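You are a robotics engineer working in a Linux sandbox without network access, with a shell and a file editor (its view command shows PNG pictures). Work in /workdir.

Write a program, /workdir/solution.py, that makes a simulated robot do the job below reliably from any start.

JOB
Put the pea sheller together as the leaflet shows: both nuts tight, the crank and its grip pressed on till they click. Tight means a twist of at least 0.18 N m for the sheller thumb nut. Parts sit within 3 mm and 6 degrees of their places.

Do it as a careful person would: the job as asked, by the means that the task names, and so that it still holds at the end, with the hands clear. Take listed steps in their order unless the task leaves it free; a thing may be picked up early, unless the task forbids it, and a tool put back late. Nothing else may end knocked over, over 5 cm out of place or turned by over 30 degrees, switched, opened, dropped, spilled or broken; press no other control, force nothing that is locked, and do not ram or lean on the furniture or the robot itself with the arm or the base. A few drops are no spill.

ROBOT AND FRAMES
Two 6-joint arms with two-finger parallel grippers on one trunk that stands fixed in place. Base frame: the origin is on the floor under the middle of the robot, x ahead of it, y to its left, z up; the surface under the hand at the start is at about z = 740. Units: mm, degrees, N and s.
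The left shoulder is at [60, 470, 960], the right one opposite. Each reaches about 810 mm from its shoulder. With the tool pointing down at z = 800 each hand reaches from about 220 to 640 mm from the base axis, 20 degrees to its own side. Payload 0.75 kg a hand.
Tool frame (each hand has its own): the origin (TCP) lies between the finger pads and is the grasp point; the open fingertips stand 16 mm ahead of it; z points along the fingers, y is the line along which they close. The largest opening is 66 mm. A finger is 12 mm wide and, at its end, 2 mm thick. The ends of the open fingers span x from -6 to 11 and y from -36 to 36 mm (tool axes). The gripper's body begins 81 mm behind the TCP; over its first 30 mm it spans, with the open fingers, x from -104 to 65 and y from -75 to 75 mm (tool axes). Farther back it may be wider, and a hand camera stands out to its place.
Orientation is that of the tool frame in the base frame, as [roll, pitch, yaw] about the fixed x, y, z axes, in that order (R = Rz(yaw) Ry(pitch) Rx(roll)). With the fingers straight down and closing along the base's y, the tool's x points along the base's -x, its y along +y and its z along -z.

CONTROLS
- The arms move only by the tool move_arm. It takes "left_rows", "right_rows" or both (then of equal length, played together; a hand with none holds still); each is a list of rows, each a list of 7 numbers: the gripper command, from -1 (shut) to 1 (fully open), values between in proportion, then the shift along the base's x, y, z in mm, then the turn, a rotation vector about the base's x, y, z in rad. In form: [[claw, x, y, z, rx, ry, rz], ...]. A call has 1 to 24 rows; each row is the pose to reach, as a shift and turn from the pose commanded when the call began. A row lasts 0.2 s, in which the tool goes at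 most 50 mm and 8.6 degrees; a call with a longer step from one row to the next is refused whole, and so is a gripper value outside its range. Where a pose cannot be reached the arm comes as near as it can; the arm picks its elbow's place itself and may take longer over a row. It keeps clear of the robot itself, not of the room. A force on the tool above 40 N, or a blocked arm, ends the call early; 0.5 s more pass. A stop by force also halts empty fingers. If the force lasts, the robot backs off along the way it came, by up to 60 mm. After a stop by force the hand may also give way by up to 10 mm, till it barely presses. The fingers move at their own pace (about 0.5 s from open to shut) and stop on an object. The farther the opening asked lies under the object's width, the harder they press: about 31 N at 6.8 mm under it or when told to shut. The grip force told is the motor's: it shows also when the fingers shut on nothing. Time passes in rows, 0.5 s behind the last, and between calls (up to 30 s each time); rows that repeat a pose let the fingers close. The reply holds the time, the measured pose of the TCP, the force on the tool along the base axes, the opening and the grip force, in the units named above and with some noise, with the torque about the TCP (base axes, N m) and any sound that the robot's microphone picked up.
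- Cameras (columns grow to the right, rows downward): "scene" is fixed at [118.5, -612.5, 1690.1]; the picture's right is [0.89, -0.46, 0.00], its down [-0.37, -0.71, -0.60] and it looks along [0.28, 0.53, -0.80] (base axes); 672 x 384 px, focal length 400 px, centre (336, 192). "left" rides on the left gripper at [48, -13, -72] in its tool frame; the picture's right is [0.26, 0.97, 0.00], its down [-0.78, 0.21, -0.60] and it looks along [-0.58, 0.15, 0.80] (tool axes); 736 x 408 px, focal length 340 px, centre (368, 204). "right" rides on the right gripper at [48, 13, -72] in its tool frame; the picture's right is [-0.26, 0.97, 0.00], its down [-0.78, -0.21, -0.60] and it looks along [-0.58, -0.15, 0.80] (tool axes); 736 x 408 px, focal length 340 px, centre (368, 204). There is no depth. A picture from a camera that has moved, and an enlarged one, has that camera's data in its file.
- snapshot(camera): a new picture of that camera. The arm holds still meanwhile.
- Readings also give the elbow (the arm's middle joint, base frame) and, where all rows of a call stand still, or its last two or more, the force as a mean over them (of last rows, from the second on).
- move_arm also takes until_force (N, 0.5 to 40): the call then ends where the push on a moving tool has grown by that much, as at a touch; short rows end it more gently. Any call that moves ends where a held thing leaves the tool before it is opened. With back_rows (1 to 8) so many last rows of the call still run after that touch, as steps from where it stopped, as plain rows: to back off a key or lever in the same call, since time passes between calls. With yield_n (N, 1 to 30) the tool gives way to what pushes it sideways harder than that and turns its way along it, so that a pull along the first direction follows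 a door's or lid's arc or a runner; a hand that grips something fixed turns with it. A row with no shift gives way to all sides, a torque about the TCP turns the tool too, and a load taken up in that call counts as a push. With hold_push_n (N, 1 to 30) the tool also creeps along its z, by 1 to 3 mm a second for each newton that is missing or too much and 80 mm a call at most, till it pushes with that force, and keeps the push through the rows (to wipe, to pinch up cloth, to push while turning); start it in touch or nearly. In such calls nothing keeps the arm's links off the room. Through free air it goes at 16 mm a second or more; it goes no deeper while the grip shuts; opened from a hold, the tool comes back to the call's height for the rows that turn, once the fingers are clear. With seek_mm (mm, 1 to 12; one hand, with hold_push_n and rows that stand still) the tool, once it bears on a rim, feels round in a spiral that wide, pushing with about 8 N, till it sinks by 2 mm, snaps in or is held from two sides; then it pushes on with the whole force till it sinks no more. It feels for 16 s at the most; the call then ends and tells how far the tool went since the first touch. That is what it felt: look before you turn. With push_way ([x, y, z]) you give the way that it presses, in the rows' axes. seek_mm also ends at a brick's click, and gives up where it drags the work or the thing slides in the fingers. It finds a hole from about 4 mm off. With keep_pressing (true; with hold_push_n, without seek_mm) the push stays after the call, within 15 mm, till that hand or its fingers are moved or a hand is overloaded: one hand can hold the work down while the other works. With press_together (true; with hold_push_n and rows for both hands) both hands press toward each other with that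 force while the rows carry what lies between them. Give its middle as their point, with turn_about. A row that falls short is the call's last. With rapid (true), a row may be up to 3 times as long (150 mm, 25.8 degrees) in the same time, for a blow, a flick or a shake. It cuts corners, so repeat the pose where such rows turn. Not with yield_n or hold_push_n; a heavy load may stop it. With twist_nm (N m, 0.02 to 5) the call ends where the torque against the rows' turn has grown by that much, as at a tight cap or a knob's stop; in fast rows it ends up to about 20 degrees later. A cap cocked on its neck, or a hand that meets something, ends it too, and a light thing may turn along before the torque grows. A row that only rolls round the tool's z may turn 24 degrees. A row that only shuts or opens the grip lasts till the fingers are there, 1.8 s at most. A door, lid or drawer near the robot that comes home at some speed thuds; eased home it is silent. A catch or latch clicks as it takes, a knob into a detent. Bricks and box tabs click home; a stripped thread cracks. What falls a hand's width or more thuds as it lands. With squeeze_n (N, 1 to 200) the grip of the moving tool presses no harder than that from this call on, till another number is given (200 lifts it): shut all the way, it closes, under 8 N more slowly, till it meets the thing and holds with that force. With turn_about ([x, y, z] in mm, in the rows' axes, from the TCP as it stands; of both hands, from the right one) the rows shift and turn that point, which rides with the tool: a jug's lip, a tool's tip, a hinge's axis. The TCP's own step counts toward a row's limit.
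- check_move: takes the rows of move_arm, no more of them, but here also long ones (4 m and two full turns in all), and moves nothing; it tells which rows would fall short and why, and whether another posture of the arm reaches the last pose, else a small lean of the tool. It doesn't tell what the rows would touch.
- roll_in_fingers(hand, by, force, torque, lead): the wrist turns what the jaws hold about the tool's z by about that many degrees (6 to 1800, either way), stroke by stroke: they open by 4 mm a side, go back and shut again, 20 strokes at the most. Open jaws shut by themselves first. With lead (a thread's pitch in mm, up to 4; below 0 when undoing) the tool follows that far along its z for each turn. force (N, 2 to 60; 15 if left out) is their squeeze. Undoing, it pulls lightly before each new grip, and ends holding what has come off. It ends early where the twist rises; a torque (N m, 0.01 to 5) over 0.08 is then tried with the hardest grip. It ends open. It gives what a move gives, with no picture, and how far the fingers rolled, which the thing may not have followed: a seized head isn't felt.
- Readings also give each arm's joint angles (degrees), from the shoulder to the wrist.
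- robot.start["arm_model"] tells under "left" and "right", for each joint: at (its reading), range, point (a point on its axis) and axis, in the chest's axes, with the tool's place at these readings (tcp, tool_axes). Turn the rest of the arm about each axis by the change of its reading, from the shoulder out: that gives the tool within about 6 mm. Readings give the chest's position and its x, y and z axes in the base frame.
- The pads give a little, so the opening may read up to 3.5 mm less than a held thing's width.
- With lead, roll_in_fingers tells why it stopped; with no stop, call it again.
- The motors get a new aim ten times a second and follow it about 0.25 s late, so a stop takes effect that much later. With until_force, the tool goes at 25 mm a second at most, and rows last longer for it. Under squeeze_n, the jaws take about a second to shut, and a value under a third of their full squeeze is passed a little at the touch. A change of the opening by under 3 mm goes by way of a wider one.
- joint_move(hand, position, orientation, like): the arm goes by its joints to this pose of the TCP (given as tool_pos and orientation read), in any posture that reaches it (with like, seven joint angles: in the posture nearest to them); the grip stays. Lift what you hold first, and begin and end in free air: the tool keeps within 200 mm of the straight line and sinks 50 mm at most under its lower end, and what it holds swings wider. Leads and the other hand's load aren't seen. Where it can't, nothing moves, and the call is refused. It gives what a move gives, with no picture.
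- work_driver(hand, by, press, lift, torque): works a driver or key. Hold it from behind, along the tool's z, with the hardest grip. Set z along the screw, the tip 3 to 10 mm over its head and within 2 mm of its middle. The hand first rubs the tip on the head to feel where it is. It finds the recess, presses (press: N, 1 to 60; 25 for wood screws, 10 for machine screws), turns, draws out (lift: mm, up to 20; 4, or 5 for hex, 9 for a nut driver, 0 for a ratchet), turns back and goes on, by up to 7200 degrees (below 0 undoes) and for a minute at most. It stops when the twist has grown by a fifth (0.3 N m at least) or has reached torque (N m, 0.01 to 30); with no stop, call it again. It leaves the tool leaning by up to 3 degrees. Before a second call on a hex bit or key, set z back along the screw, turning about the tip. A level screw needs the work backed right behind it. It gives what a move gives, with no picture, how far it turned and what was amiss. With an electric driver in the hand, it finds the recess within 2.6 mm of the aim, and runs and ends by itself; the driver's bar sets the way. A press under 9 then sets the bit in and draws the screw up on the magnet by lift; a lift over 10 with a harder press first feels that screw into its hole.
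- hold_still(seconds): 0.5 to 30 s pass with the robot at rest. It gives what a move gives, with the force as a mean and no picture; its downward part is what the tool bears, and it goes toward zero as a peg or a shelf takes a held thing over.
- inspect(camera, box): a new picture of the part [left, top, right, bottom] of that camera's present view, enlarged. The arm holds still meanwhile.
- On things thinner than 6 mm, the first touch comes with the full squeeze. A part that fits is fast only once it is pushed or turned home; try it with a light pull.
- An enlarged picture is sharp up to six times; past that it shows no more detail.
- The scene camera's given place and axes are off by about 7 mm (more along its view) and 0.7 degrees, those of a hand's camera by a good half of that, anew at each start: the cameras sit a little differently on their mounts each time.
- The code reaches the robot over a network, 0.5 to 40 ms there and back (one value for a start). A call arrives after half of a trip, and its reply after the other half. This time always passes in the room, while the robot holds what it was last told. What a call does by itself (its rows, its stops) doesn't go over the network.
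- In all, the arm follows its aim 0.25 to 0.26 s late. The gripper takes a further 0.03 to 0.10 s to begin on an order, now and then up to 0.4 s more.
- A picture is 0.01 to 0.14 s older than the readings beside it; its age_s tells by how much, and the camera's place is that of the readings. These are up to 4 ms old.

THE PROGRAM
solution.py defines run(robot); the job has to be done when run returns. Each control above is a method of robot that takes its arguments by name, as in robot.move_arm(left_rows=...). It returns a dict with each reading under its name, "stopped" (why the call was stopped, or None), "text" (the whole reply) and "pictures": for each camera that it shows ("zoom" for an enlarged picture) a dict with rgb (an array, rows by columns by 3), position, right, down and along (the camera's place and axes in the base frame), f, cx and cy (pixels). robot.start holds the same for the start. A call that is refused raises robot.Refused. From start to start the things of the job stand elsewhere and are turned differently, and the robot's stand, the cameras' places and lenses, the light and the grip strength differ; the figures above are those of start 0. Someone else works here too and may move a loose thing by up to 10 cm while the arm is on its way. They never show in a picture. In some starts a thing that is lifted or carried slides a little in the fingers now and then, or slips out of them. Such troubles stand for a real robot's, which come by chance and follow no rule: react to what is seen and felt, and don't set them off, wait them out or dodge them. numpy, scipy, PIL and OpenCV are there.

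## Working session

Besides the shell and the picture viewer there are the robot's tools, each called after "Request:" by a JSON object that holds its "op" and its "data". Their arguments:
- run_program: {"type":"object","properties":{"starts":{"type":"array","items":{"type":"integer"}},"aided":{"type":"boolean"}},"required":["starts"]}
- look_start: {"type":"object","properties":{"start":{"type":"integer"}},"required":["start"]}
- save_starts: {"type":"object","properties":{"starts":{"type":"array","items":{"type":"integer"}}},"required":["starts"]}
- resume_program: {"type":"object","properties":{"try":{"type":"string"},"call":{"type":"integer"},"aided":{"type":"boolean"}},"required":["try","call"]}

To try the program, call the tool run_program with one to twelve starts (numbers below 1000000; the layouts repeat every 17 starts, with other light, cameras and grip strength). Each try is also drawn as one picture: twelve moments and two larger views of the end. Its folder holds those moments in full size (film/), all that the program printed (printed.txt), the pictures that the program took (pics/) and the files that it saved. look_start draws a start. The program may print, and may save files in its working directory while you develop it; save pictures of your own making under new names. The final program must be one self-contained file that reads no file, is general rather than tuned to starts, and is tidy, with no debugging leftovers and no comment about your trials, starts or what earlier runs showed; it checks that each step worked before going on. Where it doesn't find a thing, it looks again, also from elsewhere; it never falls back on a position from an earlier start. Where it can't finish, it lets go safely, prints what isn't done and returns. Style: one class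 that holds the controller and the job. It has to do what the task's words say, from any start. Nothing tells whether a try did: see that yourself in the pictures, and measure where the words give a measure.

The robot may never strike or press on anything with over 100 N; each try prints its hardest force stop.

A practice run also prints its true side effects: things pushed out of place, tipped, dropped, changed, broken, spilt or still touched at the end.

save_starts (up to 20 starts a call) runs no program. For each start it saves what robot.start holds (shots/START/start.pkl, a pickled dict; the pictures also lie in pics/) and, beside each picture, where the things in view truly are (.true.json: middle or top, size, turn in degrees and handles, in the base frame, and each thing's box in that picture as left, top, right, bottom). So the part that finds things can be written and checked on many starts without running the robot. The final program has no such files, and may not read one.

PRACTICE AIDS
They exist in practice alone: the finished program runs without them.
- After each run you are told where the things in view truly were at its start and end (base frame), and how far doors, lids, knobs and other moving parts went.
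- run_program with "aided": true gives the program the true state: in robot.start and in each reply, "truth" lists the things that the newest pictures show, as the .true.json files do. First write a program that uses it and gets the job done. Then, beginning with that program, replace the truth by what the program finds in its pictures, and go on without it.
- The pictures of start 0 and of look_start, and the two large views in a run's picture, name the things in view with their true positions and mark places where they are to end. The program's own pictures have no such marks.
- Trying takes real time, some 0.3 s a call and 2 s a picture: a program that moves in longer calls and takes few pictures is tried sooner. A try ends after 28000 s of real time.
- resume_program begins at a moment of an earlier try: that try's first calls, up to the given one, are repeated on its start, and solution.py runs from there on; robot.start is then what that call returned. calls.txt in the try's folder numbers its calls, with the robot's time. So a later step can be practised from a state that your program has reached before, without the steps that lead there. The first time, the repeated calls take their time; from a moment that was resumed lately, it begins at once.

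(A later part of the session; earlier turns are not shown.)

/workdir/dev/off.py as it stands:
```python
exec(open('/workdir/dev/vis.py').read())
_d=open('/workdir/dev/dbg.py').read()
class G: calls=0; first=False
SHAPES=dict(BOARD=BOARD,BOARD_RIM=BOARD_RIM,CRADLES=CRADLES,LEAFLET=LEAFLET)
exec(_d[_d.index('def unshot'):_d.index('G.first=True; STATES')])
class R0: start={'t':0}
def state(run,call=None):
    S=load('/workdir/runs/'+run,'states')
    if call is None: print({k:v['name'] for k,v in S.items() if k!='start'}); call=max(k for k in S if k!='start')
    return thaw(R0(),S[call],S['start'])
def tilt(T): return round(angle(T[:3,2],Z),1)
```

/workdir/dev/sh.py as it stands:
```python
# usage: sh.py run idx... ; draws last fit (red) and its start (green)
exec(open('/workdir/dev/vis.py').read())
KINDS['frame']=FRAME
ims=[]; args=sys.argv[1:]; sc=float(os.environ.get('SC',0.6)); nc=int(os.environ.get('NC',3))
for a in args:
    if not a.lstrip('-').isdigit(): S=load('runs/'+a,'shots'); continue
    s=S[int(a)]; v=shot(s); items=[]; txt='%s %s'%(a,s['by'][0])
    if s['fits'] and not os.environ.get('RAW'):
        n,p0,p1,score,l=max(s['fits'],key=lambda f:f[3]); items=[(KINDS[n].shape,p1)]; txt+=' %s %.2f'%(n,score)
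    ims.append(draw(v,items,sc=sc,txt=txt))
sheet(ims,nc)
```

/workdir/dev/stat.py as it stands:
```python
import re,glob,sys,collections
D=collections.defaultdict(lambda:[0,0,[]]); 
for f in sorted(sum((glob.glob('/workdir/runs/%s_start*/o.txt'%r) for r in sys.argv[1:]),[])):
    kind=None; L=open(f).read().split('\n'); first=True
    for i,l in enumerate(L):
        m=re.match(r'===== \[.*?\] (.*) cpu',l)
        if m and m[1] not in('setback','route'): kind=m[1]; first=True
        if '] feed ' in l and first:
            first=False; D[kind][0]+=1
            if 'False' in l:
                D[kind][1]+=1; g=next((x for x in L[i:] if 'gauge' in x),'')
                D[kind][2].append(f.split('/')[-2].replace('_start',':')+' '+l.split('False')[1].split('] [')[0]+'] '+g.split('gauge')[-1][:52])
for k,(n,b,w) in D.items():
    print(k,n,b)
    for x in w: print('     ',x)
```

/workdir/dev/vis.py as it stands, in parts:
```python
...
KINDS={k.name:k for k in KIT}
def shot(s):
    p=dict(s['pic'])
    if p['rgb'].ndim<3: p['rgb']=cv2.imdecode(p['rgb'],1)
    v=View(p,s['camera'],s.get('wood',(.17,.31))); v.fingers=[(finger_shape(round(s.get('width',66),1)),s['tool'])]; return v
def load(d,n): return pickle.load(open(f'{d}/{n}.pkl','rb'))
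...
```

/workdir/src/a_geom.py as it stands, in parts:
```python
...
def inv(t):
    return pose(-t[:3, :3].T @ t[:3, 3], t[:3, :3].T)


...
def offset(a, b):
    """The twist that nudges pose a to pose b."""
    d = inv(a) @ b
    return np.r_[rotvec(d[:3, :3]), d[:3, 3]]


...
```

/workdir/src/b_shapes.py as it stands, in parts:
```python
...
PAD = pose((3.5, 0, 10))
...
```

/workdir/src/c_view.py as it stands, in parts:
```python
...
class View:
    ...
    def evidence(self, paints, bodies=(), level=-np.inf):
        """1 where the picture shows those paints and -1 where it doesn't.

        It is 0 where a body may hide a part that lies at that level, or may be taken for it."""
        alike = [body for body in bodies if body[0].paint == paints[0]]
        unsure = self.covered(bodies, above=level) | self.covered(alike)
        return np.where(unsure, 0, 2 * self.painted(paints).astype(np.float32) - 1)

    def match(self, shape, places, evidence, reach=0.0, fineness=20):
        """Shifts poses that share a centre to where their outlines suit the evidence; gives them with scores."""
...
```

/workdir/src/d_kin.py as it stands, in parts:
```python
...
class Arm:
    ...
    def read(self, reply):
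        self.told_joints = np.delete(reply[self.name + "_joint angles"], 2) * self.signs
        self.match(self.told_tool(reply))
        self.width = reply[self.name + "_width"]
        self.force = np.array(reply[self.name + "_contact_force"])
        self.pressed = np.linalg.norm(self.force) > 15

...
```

```bash
cd /workdir && cat src/c_view.py
```

```text
# ---------------------------------------------------------------- pictures

PAINTS = [("wood", 0.05, 0.02), ("wood", -0.05, 0.01), ("grey", -0.15, -0.22), ("gold", 0.13, 0.36), ("gold", 0.03, 0.62),
          ("red", 0.63, -0.12), ("blue", -0.46, -0.45), ("green", -0.6, 0.1), ("cloth", 0.45, 0.2), ("cloth", -0.5, -0.22)]


def chroma(rgb):
    """Log ratios of red to green and of green to blue, which shadows hardly change."""
    logs = np.log(cv2.GaussianBlur(np.asarray(rgb, np.float32), (0, 0), 0.7) + 5)
    return logs[..., :2] - logs[..., 1:]


def wood_colour(rgb):
    colours = chroma(rgb)
    return np.median(colours[(colours > (0.06, 0.15)).all(2) & (np.mean(rgb, 2) > 50)], axis=0)


class Fit:
    """A fitted pose, what the picture tells about it, and what share of how much edge agreed."""

    def __init__(self, place, information=None, score=0.0, length=0.0):
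        self.pose, self.score, self.length = place, score, length
        self.information = np.zeros((6, 6)) if information is None else information


class View:
    """One picture with the pose of its camera; finds shapes in it by their edges."""

    def __init__(self, picture, camera, wood=(0.17, 0.31)):
        self.rgb, self.wood = np.asarray(picture["rgb"]), np.float32(wood)
        self.f, self.middle = picture["f"], np.array([picture["cx"], picture["cy"]]) - 0.5
        self.camera = camera
        self.size = np.array(self.rgb.shape[1::-1])
        self.fingers = []
        self._levels = {}

    def tone(self):
        """Log brightness and two stretched colour differences, so that shadows count for little."""
        r, g, b = np.log(self.rgb.astype(np.float32) + 12).transpose(2, 0, 1)
        return cv2.GaussianBlur(np.dstack([(r + g + b) / 3, 1.5 * (r - g), 1.5 * (g - b)]), (0, 0), 0.8)

    def labels(self):
        """For each pixel, the nearest of the PAINTS; wood looks paler where it is brightly lit."""
        u, v = (chroma(self.rgb) - self.wood).transpose(2, 0, 1)
        glare = np.clip((self.rgb[..., 0] - np.float32(190)) / 40, 0, 1.2)
        return np.argmin([(u - a + (name == "wood") * 0.04 * glare) ** 2 + (v - b + (name == "wood") * 0.1 * glare) ** 2
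                          for name, a, b in PAINTS], axis=0).astype(np.uint8)

    def painted(self, paints):
        return np.array([name in paints for name, _, _ in PAINTS])[self.labels]

    @property
    def eye(self):
        return self.camera[:3, 3]

    def project(self, points):
        p = apply(inv(self.camera), points)
        return self.middle + self.f * p[..., :2] / np.maximum(p[..., 2:], 1)

    def ray(self, pixel):
        return unit(self.camera[:3, :3] @ np.r_[(np.asarray(pixel) - self.middle) / self.f, 1])

    def on_level(self, pixel, height):
        ray = self.ray(pixel)
        return self.eye + ray * (height - self.eye[2]) / min(ray[2], -0.05)

    def depth(self, points):
        return (points - self.eye) @ self.camera[:3, 2]

    def scale(self, point):
        """Pixels to the millimetre at a point."""
        return self.f / max(self.depth(point), 20)

    def unhidden(self, points, others, fingers=True):
        seen = np.ones(len(points), bool)
        for bodies, grow in ((others, -0.15), (self.fingers if fingers else (), 0.4)):
            for shape, place in bodies:
                back = inv(place)
                seen[seen] = ~shape.hides(apply(back, self.eye), apply(back, points[seen]), grow)
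        return seen

    def visible(self, shape, place, others=(), most=700, fingers=True):
        """The edge samples of a shape that the picture should show, and the length they stand for."""
        eye = apply(inv(place), self.eye)
        points, tangents, trust = shape.edges(eye)
        pixels = self.project(apply(place, points))
        keep = np.flatnonzero(((pixels > 3) & (pixels < self.size - 4)).all(1))
        stride = 1 + len(keep) // (3 * most)
        keep = keep[::stride]
        keep = keep[~shape.hides(eye, points[keep])]
        keep = keep[self.unhidden(apply(place, points[keep]), others, fingers)]
        keep = keep[np.abs((unit(points[keep] - eye) * tangents[keep]).sum(1)) < 0.98]
        length = trust[keep].sum() * stride * shape.step
        keep = keep[::1 + len(keep) // most]
        return points[keep], tangents[keep], trust[keep], length

    def normals(self, place, points, tangents):
        pixels = self.project(apply(place, points))
        along = unit(self.project(apply(place, points + 0.1 * tangents)) - pixels)
        return pixels, np.c_[-along[:, 1], along[:, 0]]

    def jacobian(self, place, points, normals):
        """How far each edge moves across itself, in pixels, for a twist of the shape."""
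        local = inv(self.camera) @ place
        p = apply(local, points)
        pull = np.c_[normals, -(normals * p[:, :2]).sum(1) / p[:, 2]] * (self.f / p[:, 2:]) @ local[:3, :3]
        return np.c_[np.cross(points, pull), pull]

    def across(self, pixels, normals, reach, expected):
        """Distance along each normal to the likeliest edge in the picture, and its strength."""
        steps = np.arange(-reach - 2, reach + 3, dtype=np.float32)
        line = pixels[:, None] + steps[None, :, None] * normals[:, None]
        along = np.c_[normals[:, 1], -normals[:, 0]][:, None]
        tones = sum(cv2.remap(self.tone, (line + k * along).astype(np.float32), None, cv2.INTER_LINEAR,
                              borderMode=cv2.BORDER_REPLICATE) for k in (-1.5, 0, 1.5)) / 3
        slope = np.linalg.norm(tones[:, 2:] - tones[:, :-2], axis=2)
        left, mid, right = slope[:, :-2], slope[:, 1:-1], slope[:, 2:]
        strength = np.where((mid >= left) & (mid > right), mid ** 2 / (mid ** 2 + 0.09 ** 2), 0)
        best = (strength * np.exp(-0.5 * (steps[2:-2] / expected) ** 2)).argmax(1)
        row = np.arange(len(best))
        a, b, c = left[row, best], mid[row, best], right[row, best]
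        fine = np.clip(0.5 * (a - c) / np.minimum(a - 2 * b + c, -1e-6), -0.5, 0.5)
        return best - reach + fine, strength[row, best]

    def _oriented(self, level):
        """Edge strength in eight directions, in the picture shrunk level times."""
        if level not in self._levels:
            tone = cv2.resize(self.tone, None, fx=1 / level, fy=1 / level, interpolation=cv2.INTER_AREA)
            gx, gy = (cv2.Sobel(tone, cv2.CV_32F, *d) / 4 for d in ((1, 0), (0, 1)))
            xx, yy, xy = (gx * gx).sum(2), (gy * gy).sum(2), (gx * gy).sum(2)
            energy = xx + yy + 0.1 ** 2
            maps = []
            for a in np.arange(8) * np.pi / 8:
                part = np.maximum((xx - yy) * np.cos(2 * a) + 2 * xy * np.sin(2 * a), 0) / energy
                maps.append(cv2.GaussianBlur(part * part, (0, 0), 0.7))
            self._levels[level] = np.array(maps)
        return self._levels[level]

    def slide(self, shape, place, reach, others=(), most=250, fingers=True):
        """Shifts a shape across the picture, by up to reach mm, to where its edges agree best."""
        centre = apply(place, shape.centre)
        scale = self.scale(centre)
        level = int(np.clip(round(min(reach * scale / 14, shape.radius * scale / 14)), 1, 6))
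        points, tangents, trust, _ = self.visible(shape, place, others, most, fingers)
        if len(points) < 8:
            return place, 0.0
        pixels, normals = self.normals(place, points, tangents)
        maps, n = self._oriented(level), int(np.ceil(reach * scale / level))
        spots = np.round((pixels + 0.5) / level - 0.5).astype(int)
        bins = np.round(np.arctan2(normals[:, 1], normals[:, 0]) * 8 / np.pi).astype(int) % 8
        span = np.arange(-n, n + 1)
        rows = np.clip(spots[:, 1, None] + span, 0, maps.shape[1] - 1)
        columns = np.clip(spots[:, 0, None] + span, 0, maps.shape[2] - 1)
        votes = np.tensordot(trust / trust.sum(), maps[bins[:, None, None], rows[:, :, None], columns[:, None]], 1)
        votes *= 1 - 0.1 * (span[:, None] ** 2 + span ** 2) / n ** 2
        row, column = np.unravel_index(votes.argmax(), votes.shape)
        return self.moved(place, centre, level * np.array([span[column], span[row]])), float(votes.max())

    def moved(self, place, centre, pixels):
        """A pose shifted across the picture by that many pixels."""
        seen = self.eye + self.ray(self.project(centre) + pixels) * np.linalg.norm(centre - self.eye)
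        return shifted(place, seen - centre)

    def outline(self, bodies, corner=(0, 0), zoom=1.0, size=None, above=-np.inf):
        """The pixels that bodies cover with what they have above a height, in the picture or in a scaled part of it."""
        mask = np.zeros(self.size[::-1] if size is None else size, np.uint8)
        for shape, place in bodies:
            points, cuts = apply(place, shape.corners), shape.cuts
            if self.depth(points).min() < 5 or points[:, 2].min() < above:
                pieces = [clipped(piece, self.depth(piece) - 5) for piece in np.split(points, cuts)]
                pieces = [clipped(piece, piece[:, 2] - max(above, 0)) for piece in pieces]
                points, cuts = np.vstack(pieces), np.cumsum([len(piece) for piece in pieces])
            pixels = np.clip((self.project(points) - corner) * zoom * 16, -1e7, 1e7).astype(np.int32)
            for piece in filter(len, np.split(pixels, cuts)):
                cv2.fillConvexPoly(mask, cv2.convexHull(piece), 1, shift=4)
        return mask

    def covered(self, bodies, margin=2, above=-np.inf):
        """The pixels taken by the fingers and by those bodies."""
        return cv2.dilate(self.outline([*self.fingers, *bodies], above=above), np.ones((2 * margin + 1,) * 2)) > 0

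    def evidence(self, paints, bodies=(), level=-np.inf):
        """1 where the picture shows those paints and -1 where it doesn't.

        It is 0 where a body may hide a part that lies at that level, or may be taken for it."""
        alike = [body for body in bodies if body[0].paint == paints[0]]
        unsure = self.covered(bodies, above=level) | self.covered(alike)
        return np.where(unsure, 0, 2 * self.painted(paints).astype(np.float32) - 1)

    def match(self, shape, places, evidence, reach=0.0, fineness=20):
        """Shifts poses that share a centre to where their outlines suit the evidence; gives them with scores."""
        centre = apply(places[0], shape.centre)
        middle = self.project(centre)
        extent = max(np.abs(self.project(apply(place, shape.corners)) - middle).max() for place in places[::1 + len(places) // 40])
        zoom = min(1.0, 1.2 * fineness / extent)
        half, slack = int(1.1 * extent * zoom) + 4, int(reach * self.scale(centre) * zoom)
        warp = np.c_[zoom * np.eye(2), half + slack - zoom * middle]
        patch = cv2.warpAffine(cv2.blur(evidence, (int(1 / zoom) | 1,) * 2), warp, (2 * (half + slack) + 1,) * 2)
        result = []
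        for place in places:
            inside = self.outline([(shape, place)], middle - half / zoom, zoom, (2 * half + 1,) * 2).astype(np.float32)
            around = cv2.dilate(inside, np.ones((1 + 2 * (fineness // 10),) * 2)) - inside
            scores = cv2.matchTemplate(patch, inside / max(inside.sum(), 1) - around / max(around.sum(), 1), cv2.TM_CCORR)
            _, best, _, spot = cv2.minMaxLoc(scores)
            result.append((best / 2, place, (np.array(spot) - slack) / zoom))
        result.sort(key=lambda entry: -entry[0])
        return [(score, self.moved(place, centre, pixels)) for score, place, pixels in result[:40]]

    def blobs(self, bodies, height, amid_wood=True):
        """Patches of paint apart from the bodies, the larger first: paint, place at that height, extent in mm."""
        hidden, wood = self.covered(bodies, 3), self.painted(["wood"])
        hidden[[0, 1, -2, -1]] = hidden[:, [0, 1, -2, -1]] = True
        result = []
        for paint in ("green", "red", "blue", "gold", "grey"):
            mask = cv2.morphologyEx((self.painted([paint]) & ~hidden).astype(np.uint8), cv2.MORPH_OPEN, np.ones((3, 3)))
            _, labels, stats, middles = cv2.connectedComponentsWithStats(mask)
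            for k in sorted(np.flatnonzero(stats[1:, 4] > 30) + 1, key=lambda k: -stats[k, 4]):
                point = self.on_level(middles[k], height)
                scale = self.scale(point)
                around = (cv2.dilate((labels == k).astype(np.uint8), np.ones((9, 9))) > 0) & (labels != k)
                if stats[k, 4] > 70 * scale ** 2 and (
                        not amid_wood or hidden[around].mean() < 0.4 and wood[around & ~hidden].mean() > 0.35):
                    result.append((paint, point, max(stats[k, 2:4]) / scale))
        return result

    def shows(self, points, others=(), margin=15):
        """Which of the points lie well inside the picture with nothing in front of them."""
        pixels = self.project(points)
        return ((pixels > margin) & (pixels < self.size - margin)).all(1) & self.unhidden(points, others)

    def fit(self, shape, place, covariance, others=(), prior=None, reach=2.5, rounds=9, fingers=True):
        """Refines a pose whose edges lie within reach mm; covariance tells how sure the prior is.

        The shape may grow a little, so that an error in its size isn't taken for depth."""
        prior = place if prior is None else prior
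        stiffness = np.diag(np.r_[np.zeros(6), shape.size_doubt ** -2])
        stiffness[:6, :6] = np.linalg.inv(covariance)
        scale = self.scale(apply(place, shape.centre))
        noise, growth = np.hypot(0.5, 0.12 * scale), 0.0
        widths = np.geomspace(max(reach * scale / 2, 2 * noise), 1.5 * noise, rounds)
        for k, width in enumerate(widths):
            if k % 3 == 0:
                nominal, tangents, trust, length = self.visible(shape, place, others, fingers=fingers)
                if len(nominal) < 10:
                    return Fit(place)
            points = nominal + growth * (nominal - shape.centre)
            pixels, normals = self.normals(place, points, tangents)
            gaps, strength = self.across(pixels, normals, int(2.5 * width) + 1, 1.3 * width)
            jacobian = self.jacobian(place, points, normals)
            jacobian = np.c_[jacobian, (jacobian[:, 3:] * (nominal - shape.centre)).sum(1)]
            pull, change = np.r_[offset(place, prior), -growth], np.zeros(7)
            share = min(1.0, 40 / len(points)) / noise ** 2
            for _ in range(3):
                weights = trust * strength / (1 + ((gaps - jacobian @ change) / width) ** 2) ** 2
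                information = share * (jacobian.T * weights) @ jacobian
                change = np.linalg.solve(information + stiffness, share * jacobian.T @ (weights * gaps) + stiffness @ pull)
            place, growth = nudge(place, change[:6]), growth + change[6]
        agree = strength * np.exp(-0.5 * ((gaps - jacobian @ change) / (1.5 * noise)) ** 2)
        information = information - np.outer(information[6], information[6]) / (information + stiffness)[6, 6]
        return Fit(place, information[:6, :6], float(trust @ agree / trust.sum()), length)
```

```bash
cd /workdir && SC=0.7 NC=3 python3 dev/sh.py 031_start65 53 66 82 110 312 319
```

```text
(no output)
```

View /workdir/v/a.png

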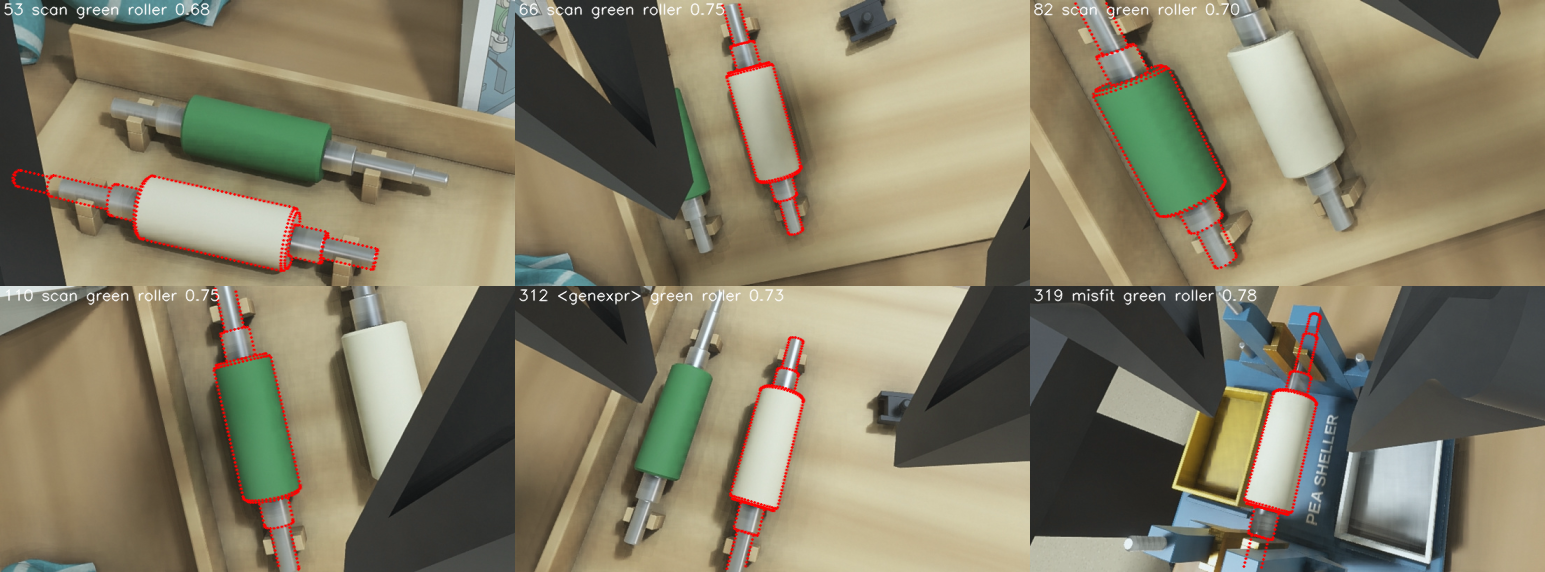

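```bash
cd /workdir && grep -H "^missing" runs/02[78]*/o.txt runs/03*/o.txt | grep -v "\[\]"; for s in 60 66 61; do echo "== $s"; grep -v "   sight" runs/031_start$s/o.txt | grep -B9 -A9 "SETBACK" | cut -c1-210; done
```

```text
runs/031_start65/o.txt:missing ['cream roller']
== 60
[356 405s] pick width 1.9 fit 0.74 660.0 [-0.2  0.7 -0.3] hold-nom [ 0.  -0.3 -0.  -0.8  0.  -0.3]
[357 405s] gauge 0.66 428 d [ 0.1  0.1  0.2 -0.4 -0.2  0.9] w 1.9 v 209
[359 410s] gauge 0.64 428 d [-0.1 -0.1  0.  -0.  -0.1  0.1] w 1.9 v 210
[363 416s]   settle True [ 1.1 -2.  -3.4] [-0.2  0.3  0. ] n 3
[371 429s] prepare yellow hull catcher left at [545.4  20.6 755.4] moved [-0.9  0.7  1.7] tilt 0.5 m 0.87 w 2.8 way [ 0.  -0.5 -0.9] spot [435.3 245.6 749.4] v 211
[383 444s] pick width 1.5 fit 0.73 715.0 [-0.8  0.5 -0.7] hold-nom [ 0.  -1.1 -0.  -0.1  0.   0.5]
[384 444s] gauge 0.72 512 d [-0.3  0.1 -0.  -0.3 -0.   0.4] w 1.5 v 213
[386 450s] gauge 0.68 272 d [-2.1 67.7 -3.8  5.8  1.2  4.5] w 1.5 v 214
[388 458s] !! move_arm ['stopped in row 15 (left hand): the force on the tool passed its limit at 42 N (the readings are from after the stop); the commanded pose is now the measured one']
[388 458s] SETBACK the arm was stopped: stopped in row 15 (left hand): the force on the tool passed its limit at 42 N (the readings are from after the stop); the commanded pose is now the measured one v 214 ['i
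===== [388 458s] setback cpu 157 wall 966
[389 458s] gauge 0.87 25 d [ 0.1  0.5 -0.3 -0.1  0.  -0.1] w 1.5 v 215
[390 458s] gauge 0.9 28 d [ 0.2 15.4 -1.1  5.9 -0.   8.7] w 1.5 v 216
[391 458s] gauge 0.76 25 d [ 0.1 -1.9 -0.  -4.  -0.   3.2] w 1.5 v 217
[392 458s] gauge 0.68 28 d [-0.2 -0.8 -0.1 -0.2  0.  -0. ] w 1.5 v 218
[393 465s] !! move_arm ['the left wrist leant on something, up to 7 N']
[395 468s] gauge 0.67 278 d [ -0.3 -13.    1.3   1.5   0.4 -10.9] w 1.5 v 219
[396 471s]   settle True [1.9 0.3 0.8] [-0.1  0.1 -0.2] n 0
[407 488s] prepare yellow hull catcher left at [400.  253.7 764.3] moved [  2.5   4.6 -11.9] tilt 0.5 m 0.77 w 2.8 way [ 0.3  0.  -1. ] spot None v 221
== 66
[348 420s] gauge 0.75 480 d [ 0.1 -2.4 -0.7  0.1 -0.   0. ] w 28.9 v 166
[351 425s]   settle True [-0.4 -0.2 -0.9] [-0.2  0.1  0.1] n 2
[352 426s] feed True [-0.7  0.1 -2.2] [0.  0.2 0.5] calls 1
[354 430s] gauge 0.8 404 d [-0.  -1.2  0.1  0.  -0.  -0. ] w 28.9 v 167
[354 430s] hook_in True roller at [ -0.8   0.1 108. ] axis [57.3 -0.8  1.9] F [-2.9 -1.   3.9]
[361 443s] feed False [ 1.4  0.5 32.8] [ 0.  -0.5 -2. ] calls 7
[369 450s] withdraw calls 8
[371 450s] gauge 0.77 463 d [ 0.1 -3.  -0.4  0.1  0.   0. ] w 29.0 v 169
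[371 450s] withdraw calls 0
[371 450s] SETBACK as it is held, the green roller can't be set down there v 169 ['install', 'fit_part', 'mount', 'insert', 'easiest']
===== [371 450s] setback cpu 113 wall 858
[372 450s] gauge 0.77 463 d [-0.  -0.1  0.   0.   0.   0. ] w 29.0 v 170
[373 450s] gauge 0.77 466 d [-0.  0.  0. -0. -0. -0.] w 29.0 v 171
[376 459s] gauge 0.78 469 d [ 0.   0.5 -0.   0.  -0.  -0.2] w 29.0 v 172
[378 461s]   settle True [ 0.1 -0.1  0.1] [ 0.3 -0.1 -0.1] n 1
[387 473s] prepare green roller left at [353.7  62.4 757.4] moved [-2.2  8.1  2.3] tilt 89.9 m 0.72 w 30 way [-1.   0.  -0.3] spot None v 174
[396 484s] pick width 28.7 fit 0.8 503.0 [ 2.4 -1.5 -1. ] hold-nom [-0.  -0.  -0.   0.1 -0.  -0.1]
[397 484s] gauge 0.67 497 d [-0.1 -1.2  0.   0.1  0.1  1.5] w 28.7 v 176
[400 491s] gauge 0.76 510 d [-0.   0.4 -0.1 -1.2  0.1  0.7] w 28.7 v 178
--
[946 1206s]    pressing [-3.7  6.4 -3.9] [-0.  -0.9 -0.6] F [-10.    4.5  -5. ] w 21.9
[952 1210s] sight_crank 0.2 420.75 pin at [91.  0. 21.] [-0.3  0.1 10.  -0.   0.9 -0.5] v 273
[953 1210s] misfit crank 0.5 314 [ 0.8  3.2 -1.9  1.2  1.3 10.3]  v 274
[956 1212s] sight_crank 0.2 505.5 pin at [91.  0. 21.] [-0.2  0.1 -4.9  0.3  0.8  0.1] v 276
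[957 1212s] misfit crank 0.46 514 [-0.1 -0.7  2.   1.4  0.8  9.3]  v 277
[960 1217s] sight_crank 0.3 464.25 pin at [91.  0. 21.] [ 0.1  0.2  5.8  0.3 -0.2  1. ] v 279
[961 1217s] misfit crank 0.65 458 [ 1.   1.5  1.8  2.5  1.8 10.5]  v 280
[964 1221s] sight_crank 0.14 323.25 pin at [91.  0. 21.] [ -0.2   0.2 -16.8   0.2   0.7  -1.4] v 282
[965 1221s] misfit crank 0.51 415 [ 1.4  3.  -2.4  2.   0.7 10.6]  v 283
[965 1221s] SETBACK the crank doesn't sit in its seat v 283 ['install', 'verify']
===== [965 1221s] setback cpu 190 wall 1880
[970 1231s] prepare crank right at [379.6  68.  786.8] moved [-0.6  0.2  1.3] tilt 92.2 m 0.58 w 24 way [ 0.9  0.  -0.5] spot None v 285
[982 1245s] pick width 22.4 fit 0.66 480.0 [ 0.2  0.5 -0. ] hold-nom [-0.  -0.6  0.   0.7  0.   0.3]
[983 1245s] gauge 0.65 417 d [-0.1  1.2 -0.5 -0.5 -0.1  0.7] w 22.4 v 287
[986 1248s] gauge 0.65 416 d [ 0.1  1.9  0.3 -0.2 -0.1  0.7] w 22.4 v 289
[988 1253s]   settle True [-0.6 -0.1 -0.3] [-0.6  0.3  0.2] n 1
[993 1262s] feed True [ 4.4  0.5 -2.3] [-0. -0.  0.] calls 5
[994 1262s]    pressing [ 0.4  0.5 -2. ] [ 0.1 -0.   0. ] F [ 6.  -6.1  1. ] w 22.4
[995 1263s]    pressing [-0.5  1.1 -2. ] [0.  0.1 0. ] F [ 9.4 -7.5  1.8] w 22.4
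== 61
[269 296s] gauge 0.62 292 d [-0.1 -0.1  0.1 -0.  -0.1 -0.2] w 1.8 v 170
[274 302s]   settle True [ 0.4 -0.1  0.4] [0.3 0.3 0.1] n 4
[276 304s] feed True [-1.3 -1.2  1.4] [-0.1 -0.4  0.1] calls 2
[282 309s] misfit white pea catcher 0.68 452 [-0.5  0.1  0.1 -0.9 -1.4  2.3]  v 172
===== [282 309s] yellow hull catcher cpu 102 wall 683
[286 316s] prepare yellow hull catcher right at [ 466.5 -156.   763.4] moved [-2.5  1.2 -0.7] tilt 0.4 m 0.81 w 2.8 way [ 0.   0.5 -0.9] spot None v 173
[295 325s] pick width 1.7 fit 0.5 545.0 [ 0.1 -0.8 -0.1] hold-nom [-0.   0.4  0.  -0.7  0.  -0.8]
[296 325s] gauge 0.59 192 d [ 3.5 66.8  4.7  7.7 -0.7 -3.5] w 1.7 v 175
[296 325s] withdraw calls 0
[296 325s] SETBACK as it is held, the yellow hull catcher can't be set down there v 175 ['install', 'fit_part', 'mount', 'insert', 'bring', 'easiest']
===== [296 325s] setback cpu 104 wall 703
[297 325s] gauge 0.71 155 d [ 0.2 -0.1  0.   0.2 -0.3 -0.7] w 1.7 v 176
[298 325s] gauge 0.7 165 d [ 0.  -0.  -0.   0.  -0.1 -0.1] w 1.7 v 177
[299 325s] gauge 0.69 168 d [ 0.   0.1  0.   0.1 -0.  -0. ] w 1.7 v 178
[300 325s] gauge 0.71 162 d [ 0.   0.   0.  -0.  -0.   0.1] w 1.7 v 179
[302 331s] gauge 0.61 185 d [ 0.1 -0.   0.  -0.1 -0.1 -0. ] w 1.7 v 180
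[303 334s]   settle True [ 0.   1.  -0.8] [ 0.   0.1 -0.5] n 0
[315 350s] prepare yellow hull catcher right at [ 472.4 -205.   763.8] moved [  5.7   0.4 -17.7] tilt 0.7 m 0.85 w 2.8 way [ 0.   0.5 -0.9] spot None v 183
[324 359s] pick width 1.8 fit 0.48 542.5 [-0.1 -0.  -0.1] hold-nom [ 0.   0.5 -0.   0.3  0.  -1.2]
```

```bash
cd /workdir && for s in 55; do echo "== $s"; cat runs/031_start$s/o.txt | grep -B6 -A3 "SETBACK" | cut -c1-210; done;  for s in 58; do echo "== $s"; grep -v "   sight" runs/031_start$s/o.txt | grep -B22 -A10 "SETBACK.*fork" | cut -c1-210; done; python3 dev/stat.py 031
```

```text
== 55
[811 1058s] roll 310 True J6 -39.35 at [ 67.2   4.4 173.3] tilt 1.6 F [ 0.6 -2.9  7.1] M [0.08, 0.0, -0.03] w 0.0 16.7
[815 1063s] roll back -155.19 [ 62.3  23.8 195.9]
[823 1072s] !! move_arm ['stopped in row 9 (left hand): the held thing left the tool; the commanded pose is now the measured one']
[823 1072s] roll 60 True J6 -114.97 at [ 49.5  31.2 168.6] tilt 1.8 F [ 1.6 -0.7  0.3] M [0.04, 0.05, -0.03] w 0.3 16.4
[828 1077s]   sight 0.18 1115 None v 224
[828 1077s]   sight 0.23 1328 None v 224
[828 1077s] SETBACK the frame isn't where it was v 224 ['install', 'verify', 'misfit', 'check_frame']
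===== [828 1077s] setback cpu 186 wall 1729
[831 1081s]   sight 0.33 1385 [ 0.  -0.   0.8 12.5 -1.7  0. ] v 225
[834 1083s] misfit thumb nut 0.69 263 [ 1.9 -1.5  0.1 -3.1  1.8 -0.3]  v 227
[837 1088s]   sight 0.22 955 None v 228
[837 1088s]   sight 0.29 956 None v 228
[837 1088s] SETBACK the frame isn't where it was v 228 ['install', 'tighten', 'check_frame']
===== [837 1088s] setback cpu 187 wall 1740
[840 1094s]   sight 0.35 1097 [-0.   0.   0.9 -0.4  0.  -0. ] v 229
[843 1096s] misfit thumb nut 0.71 263 [ 1.9 -1.4  0.1 -2.2  1.1 -0.3]  v 231
[846 1101s]   sight 0.26 969 None v 232
[846 1101s]   sight 0.27 1099 None v 232
[846 1101s] SETBACK the frame isn't where it was v 232 ['install', 'tighten', 'check_frame']
===== [846 1101s] setback cpu 188 wall 1752
[849 1106s]   sight 0.33 1156 [ 0.  -0.   0.5  0.1 -0.4  0. ] v 233
[852 1108s] misfit thumb nut 0.7 263 [ 1.9 -1.3  0.  -2.2  0.9 -0.5]  v 235
[855 1113s]   sight 0.26 965 None v 236
[855 1113s]   sight 0.27 1006 None v 236
[855 1113s] SETBACK the frame isn't where it was v 236 ['install', 'tighten', 'check_frame']
===== [855 1113s] setback cpu 189 wall 1763
[858 1119s]   sight 0.46 1151 [-0.   0.   2.9  1.5 -1.7 -0.1] v 237
[861 1120s] misfit thumb nut 0.69 260 [ 2.2 -1.5 -0.  -2.6 -0.4 -0.7]  v 239
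[864 1126s]   sight 0.38 1023 [-0.   0.   0.  -0.7 -0.1  0.1] v 240
[870 1132s] roll 310 True J6 -139.56 at [ 64.7  18.2 170.1] tilt 0.4 F [ 5. -8.  2.] M [0.1, 0.22, -0.17] w 24.6 21.2
[874 1136s] roll back -154.61 [ 60.8  22.4 200.7]
[881 1146s] roll 60 False J6 -95.48 at [ 67.5   6.2 172.8] tilt 0.8 F [-13.3   8.   -1.7] M [-0.09, 0.01, -0.01] w 7.1 20.9
[882 1148s] !! move_arm ['stopped in row 2 (left hand): the held thing left the tool; the commanded pose is now the measured one']
[885 1152s] SETBACK the arm was stopped: stopped in row 2 (left hand): the held thing left the tool; the commanded pose is now the measured one v 240 ['install', 'tighten', 'wind_back', 'relax', 'play']
===== [885 1152s] setback cpu 190 wall 1813
[888 1155s]   sight 0.63 1220 [-0.   0.   2.1 -1.8 -3.1 -0.1] v 241
[891 1157s] misfit thumb nut 0.7 259 [ 2.3 -1.2 -0.   0.1  0.3 -0.3]  v 243
== 58
[227 323s] misfit yellow hull catcher 0.73 528 [-0.8  0.2  0.1  1.6 -1.6  1.1]  v 110
===== [227 323s] bearing fork cpu 107 wall 694
[231 332s] prepare bearing fork left at [386.1 326.9 769.6] moved [-1.2 -0.9 -3.9] tilt 0.3 m 0.74 w 20 way [ 0.  -0.7 -0.7] spot None v 111
[239 342s] pick width 18.9 fit 0.6 556.5 [ 0.2  0.7 -0. ] hold-nom [ 0.  -0.1 -0.  -0.8 -0.   0.7]
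[240 342s] gauge 0.63 436 d [-0.5  2.  -0.3  0.1  0.8 -1.9] w 18.9 v 113
[243 349s] gauge 0.69 478 d [-2.8 -1.3 -2.3 -0.4  0.4  0.2] w 18.9 v 115
[248 356s]   settle True [-0.5  0.2  0.7] [-0.  0.  0.] n 4
[255 375s] feed False [ 1.4 -3.1 80. ] [ 0.  -0.6 -0.4] calls 7
[260 381s] withdraw calls 5
[262 381s] gauge 0.64 480 d [-0.   1.5  0.1  0.1 -0.1  0.1] w 18.9 v 117
[265 387s]   settle True [-0.2  0.3 -0.6] [ 0.3  0.4 -0.2] n 2
[272 408s] feed False [-0.5  1.  79.9] [ 0.2 -0.2 -0.1] calls 7
[275 411s] withdraw calls 3
[277 411s] gauge 0.64 472 d [ 0.1 -0.8 -0.3 -0.  -0.   0. ] w 18.9 v 119
[280 416s]   settle True [-0.2  0.2 -0.3] [ 0.  -0.  -0.1] n 2
[285 434s] feed False [ 1.2 -0.  78.2] [ 0.3 -0.3 -0.7] calls 5
[288 438s] withdraw calls 3
[290 438s] gauge 0.64 476 d [ 0.1 -0.3 -0.2 -0.   0.   0. ] w 18.9 v 121
[293 443s]   settle True [-0.1 -0.  -1. ] [0.2 0.1 0. ] n 2
[298 461s] feed False [ 0.7 -0.5 78.5] [ 0.3 -0.3 -0.1] calls 5
[301 464s] withdraw calls 3
[301 464s] withdraw calls 0
[301 464s] SETBACK the bearing fork won't go into its seat v 121 ['install', 'fit_part', 'mount', 'insert']
===== [301 464s] setback cpu 121 wall 858
[302 464s] gauge 0.64 474 d [ 0.  -0.2 -0.1  0.  -0.   0. ] w 18.9 v 122
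[303 464s] gauge 0.65 477 d [ 0.  0. -0.  0. -0. -0.] w 18.9 v 123
[306 477s] gauge 0.72 474 d [ 0.1 -0.1  0.2  0.2 -0.  -0.1] w 18.9 v 124
[307 478s]   settle True [ 0.7 -0.2 -1.6] [0.2 0.4 0.3] n 0
[317 502s] prepare bearing fork left at [512.9  54.1 764.1] moved [-0.8  1.8  1.3] tilt 0.1 m 0.68 w 20 way [ 0.  -0.7 -0.7] spot None v 126
[324 511s] pick width 19.1 fit 0.78 582.0 [-0.5 -0.7 -0.7] hold-nom [-0.   0.2 -0.   0.6  0.  -0.1]
[325 511s] gauge 0.81 436 d [-0.6 -0.1  0.5  0.5  0.5  0.3] w 19.1 v 128
[330 527s] gauge 0.77 438 d [ 0.1  0.1 -0.1 -0.3  0.   0.2] w 19.1 v 130
[337 533s]   settle True [-0.3  0.5 -1.4] [-0.1 -0.3 -0.1] n 6
white pea catcher 12 0
yellow hull catcher 12 0
bearing fork 24 1
      031:58  [ 1.4 -3.1 80. ]  0.64 480 d [-0.   1.5  0.1  0.1 -0.1  0.1] w 18.9 v
green roller 12 0
cream roller 11 0
pressure block 22 0
spring 22 2
      031:54  [2.5 0.2 9.6]  0.45 106 d [ 0.1  0.  -0.  -0.1  1.  -0.9] w 13.3 v
      031:58  [-0.1 -1.4  8.6]  0.58 72 d [-0.  -0.1 -0.  -0.  -0.1  0. ] w 13.2 v 
pod guide 22 0
bridge 11 0
thumb nut 22 0
crank 11 2
      031:57  [16.1  3.6 -0.3]  0.66 221 d [-0.   1.4  0.1 -0.2 -0.1  0.2] w 22.2 v
      031:58  [16.2 -3.  -2.1]  0.65 222 d [-0.   0.3 -0.  -0.   0.   0.1] w 22.5 v
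crank grip 11 0
```

```bash
cd /workdir && SC=0.5 NC=4 python3 dev/sh.py 031_start60 213 214 215 219 031_start61 174 175 176 180 030_start44 178 180 182 185
```

```text
(no output)
```

View /workdir/v/a.png

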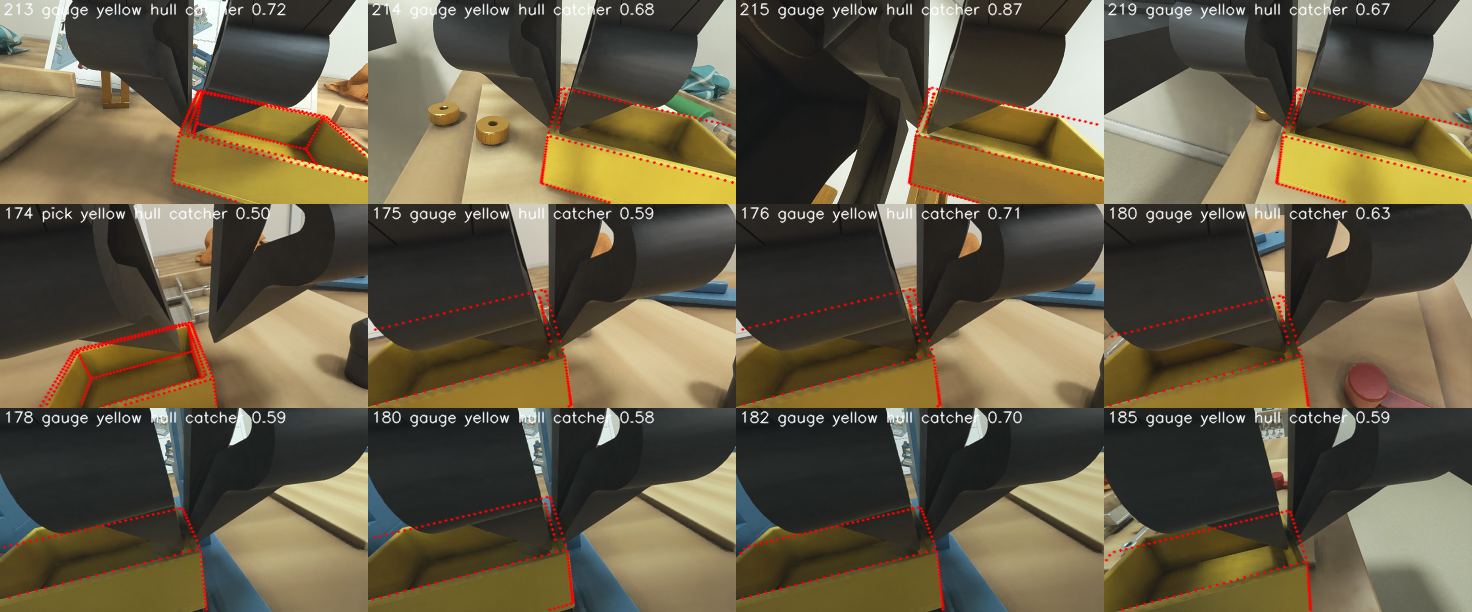

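```bash
cd /workdir && cat > /tmp/t8.py <<'EOF'
exec(open('/workdir/dev/off.py').read())
import glob
for d in sorted(glob.glob('/workdir/runs/03*_start*')+glob.glob('/workdir/runs/02[78]_start*')):
    try: H=load(d,'shots')
    except Exception: continue
    for i,s in enumerate(H):
        if s['by'][0]!='gauge' or len(s['fits'])<2: continue
        F=s['fits']; first=F[0]; best=first
        for f in F[1:]:
            if f[3]>max(best[3],first[3]+0.1) and f[4]>0.5*first[4]: best=f
        sup=max(F,key=lambda f:(f[3]-0.3)*f[4])
        if best is first and (sup[3]-0.3)*sup[4]<1.3*(first[3]-0.3)*first[4]+5: continue
        v=shot(s); K=KINDS[first[0]]; ev=v.evidence(K.paints)
        o=lambda f: v.match(K.shape,[f[2]],ev,0,40)[0][0]
        def desc(f):
            tool=s['tool']; e=offset(PAD,inv(tool)@f[2]@inv(inv(tool)@first[1])@PAD)
            return '%.2f/%3d s%3d o%.2f r%3d x%3d z%3d'%(f[3],f[4],(f[3]-0.3)*f[4],o(f),e[1]*57.3,e[3],e[5])
        print(d[-11:],i,first[0][:8],'|',desc(first),'|',desc(best) if best is not first else 'first','|',desc(sup) if sup is not best else 'same')
EOF
python3 /tmp/t8.py > /tmp/t8.txt; wc -l /tmp/t8.txt; grep "^03" /tmp/t8.txt | head -100
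```

```text
118 /tmp/t8.txt
030_start42 105 white pe | 0.47/475 s 81 o0.54 r -4 x  0 z -1 | 0.66/450 s160 o0.55 r  0 x -1 z  0 | same
030_start42 151 cream ro | 0.51/403 s 84 o0.33 r  1 x  2 z  1 | 0.72/343 s145 o0.31 r  0 x  5 z  1 | 0.72/345 s145 o0.32 r  0 x  5 z  1
030_start43 203 yellow h | 0.49/370 s 70 o0.25 r  1 x  0 z  0 | 0.63/382 s127 o0.25 r  0 x  0 z  2 | same
030_start43 303 spring | 0.33/108 s  2 o0.20 r  0 x  0 z  0 | 0.51/117 s 25 o0.51 r  3 x  3 z  1 | 0.51/118 s 25 o0.51 r  2 x  3 z  1
030_start43 351 crank | 0.53/287 s 65 o0.14 r  0 x -1 z  1 | 0.66/260 s 93 o0.13 r -1 x  0 z  0 | same
030_start44 180 yellow h | 0.43/392 s 51 o0.24 r  0 x  0 z  0 | 0.58/207 s 57 o0.29 r 71 x  5 z  6 | 0.48/407 s 74 o0.26 r  0 x  0 z  1
030_start44 182 yellow h | 0.59/212 s 61 o0.29 r  0 x  0 z  0 | 0.70/175 s 69 o0.30 r  8 x  1 z  8 | 0.64/207 s 69 o0.28 r  0 x  0 z -2
030_start44 185 yellow h | 0.34/175 s  7 o0.33 r  0 x  0 z  0 | 0.59/187 s 54 o0.33 r -6 x  1 z  0 | 0.59/225 s 64 o0.35 r-11 x  1 z -3
030_start45 137 yellow h | 0.64/367 s124 o0.46 r -1 x  0 z  1 | 0.74/392 s172 o0.49 r  0 x -2 z  2 | same
030_start45 208 pod guid | 0.42/730 s 88 o0.33 r  1 x  0 z  3 | 0.64/724 s243 o0.39 r  0 x -2 z  7 | same
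030_start48 151 white pe | 0.49/420 s 81 o0.52 r  0 x  0 z  0 | 0.62/430 s136 o0.56 r  0 x  0 z  3 | 0.62/432 s136 o0.56 r  0 x  0 z  2
030_start48 253 pod guid | 0.23/794 s-54 o0.47 r -6 x  0 z  0 | 0.65/794 s276 o0.60 r  2 x  2 z  4 | same
030_start48 260 bridge | 0.40/265 s 25 o0.33 r -2 x -1 z  1 | 0.77/247 s115 o0.38 r  1 x -1 z  5 | 0.76/251 s116 o0.39 r  1 x -1 z  5
030_start49 142 white pe | 0.45/457 s 69 o0.56 r -1 x  0 z -1 | 0.60/460 s139 o0.58 r  0 x -1 z -1 | same
030_start49 156 yellow h | 0.53/447 s102 o0.50 r  0 x  0 z  0 | 0.69/455 s176 o0.54 r  0 x  0 z -2 | same
030_start50 108 white pe | 0.47/465 s 79 o0.52 r  0 x  0 z  1 | 0.70/462 s184 o0.59 r  0 x  0 z  7 | same
030_start50 124 yellow h | 0.35/407 s 22 o0.38 r  2 x  0 z  1 | 0.69/385 s150 o0.42 r  0 x  0 z  5 | same
030_start53 193 yellow h | 0.36/485 s 29 o0.44 r  0 x  0 z  0 | 0.65/472 s165 o0.47 r  0 x  1 z  3 | same
030_start53 240 bearing  | 0.56/424 s110 o0.45 r  0 x  0 z  1 | 0.67/421 s156 o0.44 r  5 x -2 z  4 | same
030_start53 242 bearing  | 0.65/408 s144 o0.47 r  3 x -1 z  0 | 0.79/430 s209 o0.49 r -7 x  2 z -4 | 0.78/436 s210 o0.49 r -7 x  2 z -4
030_start63 249 thumb nu | 0.72/210 s 87 o0.60 r  0 x  0 z  0 | 0.83/207 s110 o0.60 r  2 x  0 z  0 | 0.83/210 s111 o0.60 r  2 x  0 z  0
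031_start57 204 spring | 0.38/ 91 s  6 o0.49 r  0 x  0 z  0 | 0.55/ 97 s 24 o0.34 r -7 x  0 z  2 | same
031_start57 225 yellow h | 0.41/285 s 32 o0.29 r  0 x  0 z  0 | 0.58/280 s 78 o0.32 r -1 x  0 z  2 | 0.58/292 s 80 o0.33 r  0 x -1 z  3
031_start58 115 bearing  | 0.58/430 s119 o0.48 r  0 x  0 z  0 | 0.69/478 s187 o0.51 r -1 x  0 z  0 | same
031_start60 214 yellow h | 0.55/520 s130 o0.49 r  0 x  0 z  0 | 0.68/272 s102 o0.47 r 67 x  5 z  4 | 0.56/520 s132 o0.49 r  0 x  0 z  1
031_start60 216 yellow h | 0.00/  0 s  0 o0.40 r  0 x  0 z  0 | 0.90/ 27 s 16 o0.36 r 15 x  5 z  8 | same
031_start60 217 yellow h | 0.00/  0 s  0 o0.36 r  0 x  0 z  0 | 0.76/ 25 s 11 o0.42 r -1 x -4 z  3 | same
031_start60 219 yellow h | 0.53/222 s 52 o0.37 r  1 x  0 z  0 | 0.67/277 s102 o0.47 r-13 x  1 z-10 | same
031_start60 267 pressure | 0.24/242 s-13 o0.29 r  0 x -1 z  0 | 0.72/289 s120 o0.65 r  0 x -3 z -7 | same
031_start60 329 crank | 0.51/253 s 52 o0.59 r  0 x -1 z  1 | first | 0.60/254 s 75 o0.57 r  0 x -1 z  2
031_start61 175 yellow h | 0.36/347 s 19 o0.21 r  2 x  0 z  0 | 0.59/192 s 55 o0.17 r 66 x  7 z -3 | 0.56/352 s 91 o0.23 r  0 x  0 z  3
031_start61 213 green ro | 0.60/407 s121 o0.36 r  3 x  0 z  0 | 0.72/430 s180 o0.37 r  5 x  0 z  0 | same
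031_start64 191 yellow h | 0.35/487 s 24 o0.47 r  0 x  1 z  0 | 0.52/482 s104 o0.49 r  0 x  0 z  2 | same
031_start65 282 white pe | 0.47/235 s 40 o0.33 r -5 x  0 z  1 | 0.71/227 s 93 o0.37 r  1 x -3 z  3 | same
031_start65 285 white pe | 0.62/412 s133 o0.52 r -1 x  0 z  0 | 0.79/397 s195 o0.53 r  0 x -1 z  0 | same
031_start65 287 white pe | 0.57/400 s108 o0.46 r  0 x  0 z  1 | 0.76/397 s184 o0.48 r  0 x  0 z  5 | same
```

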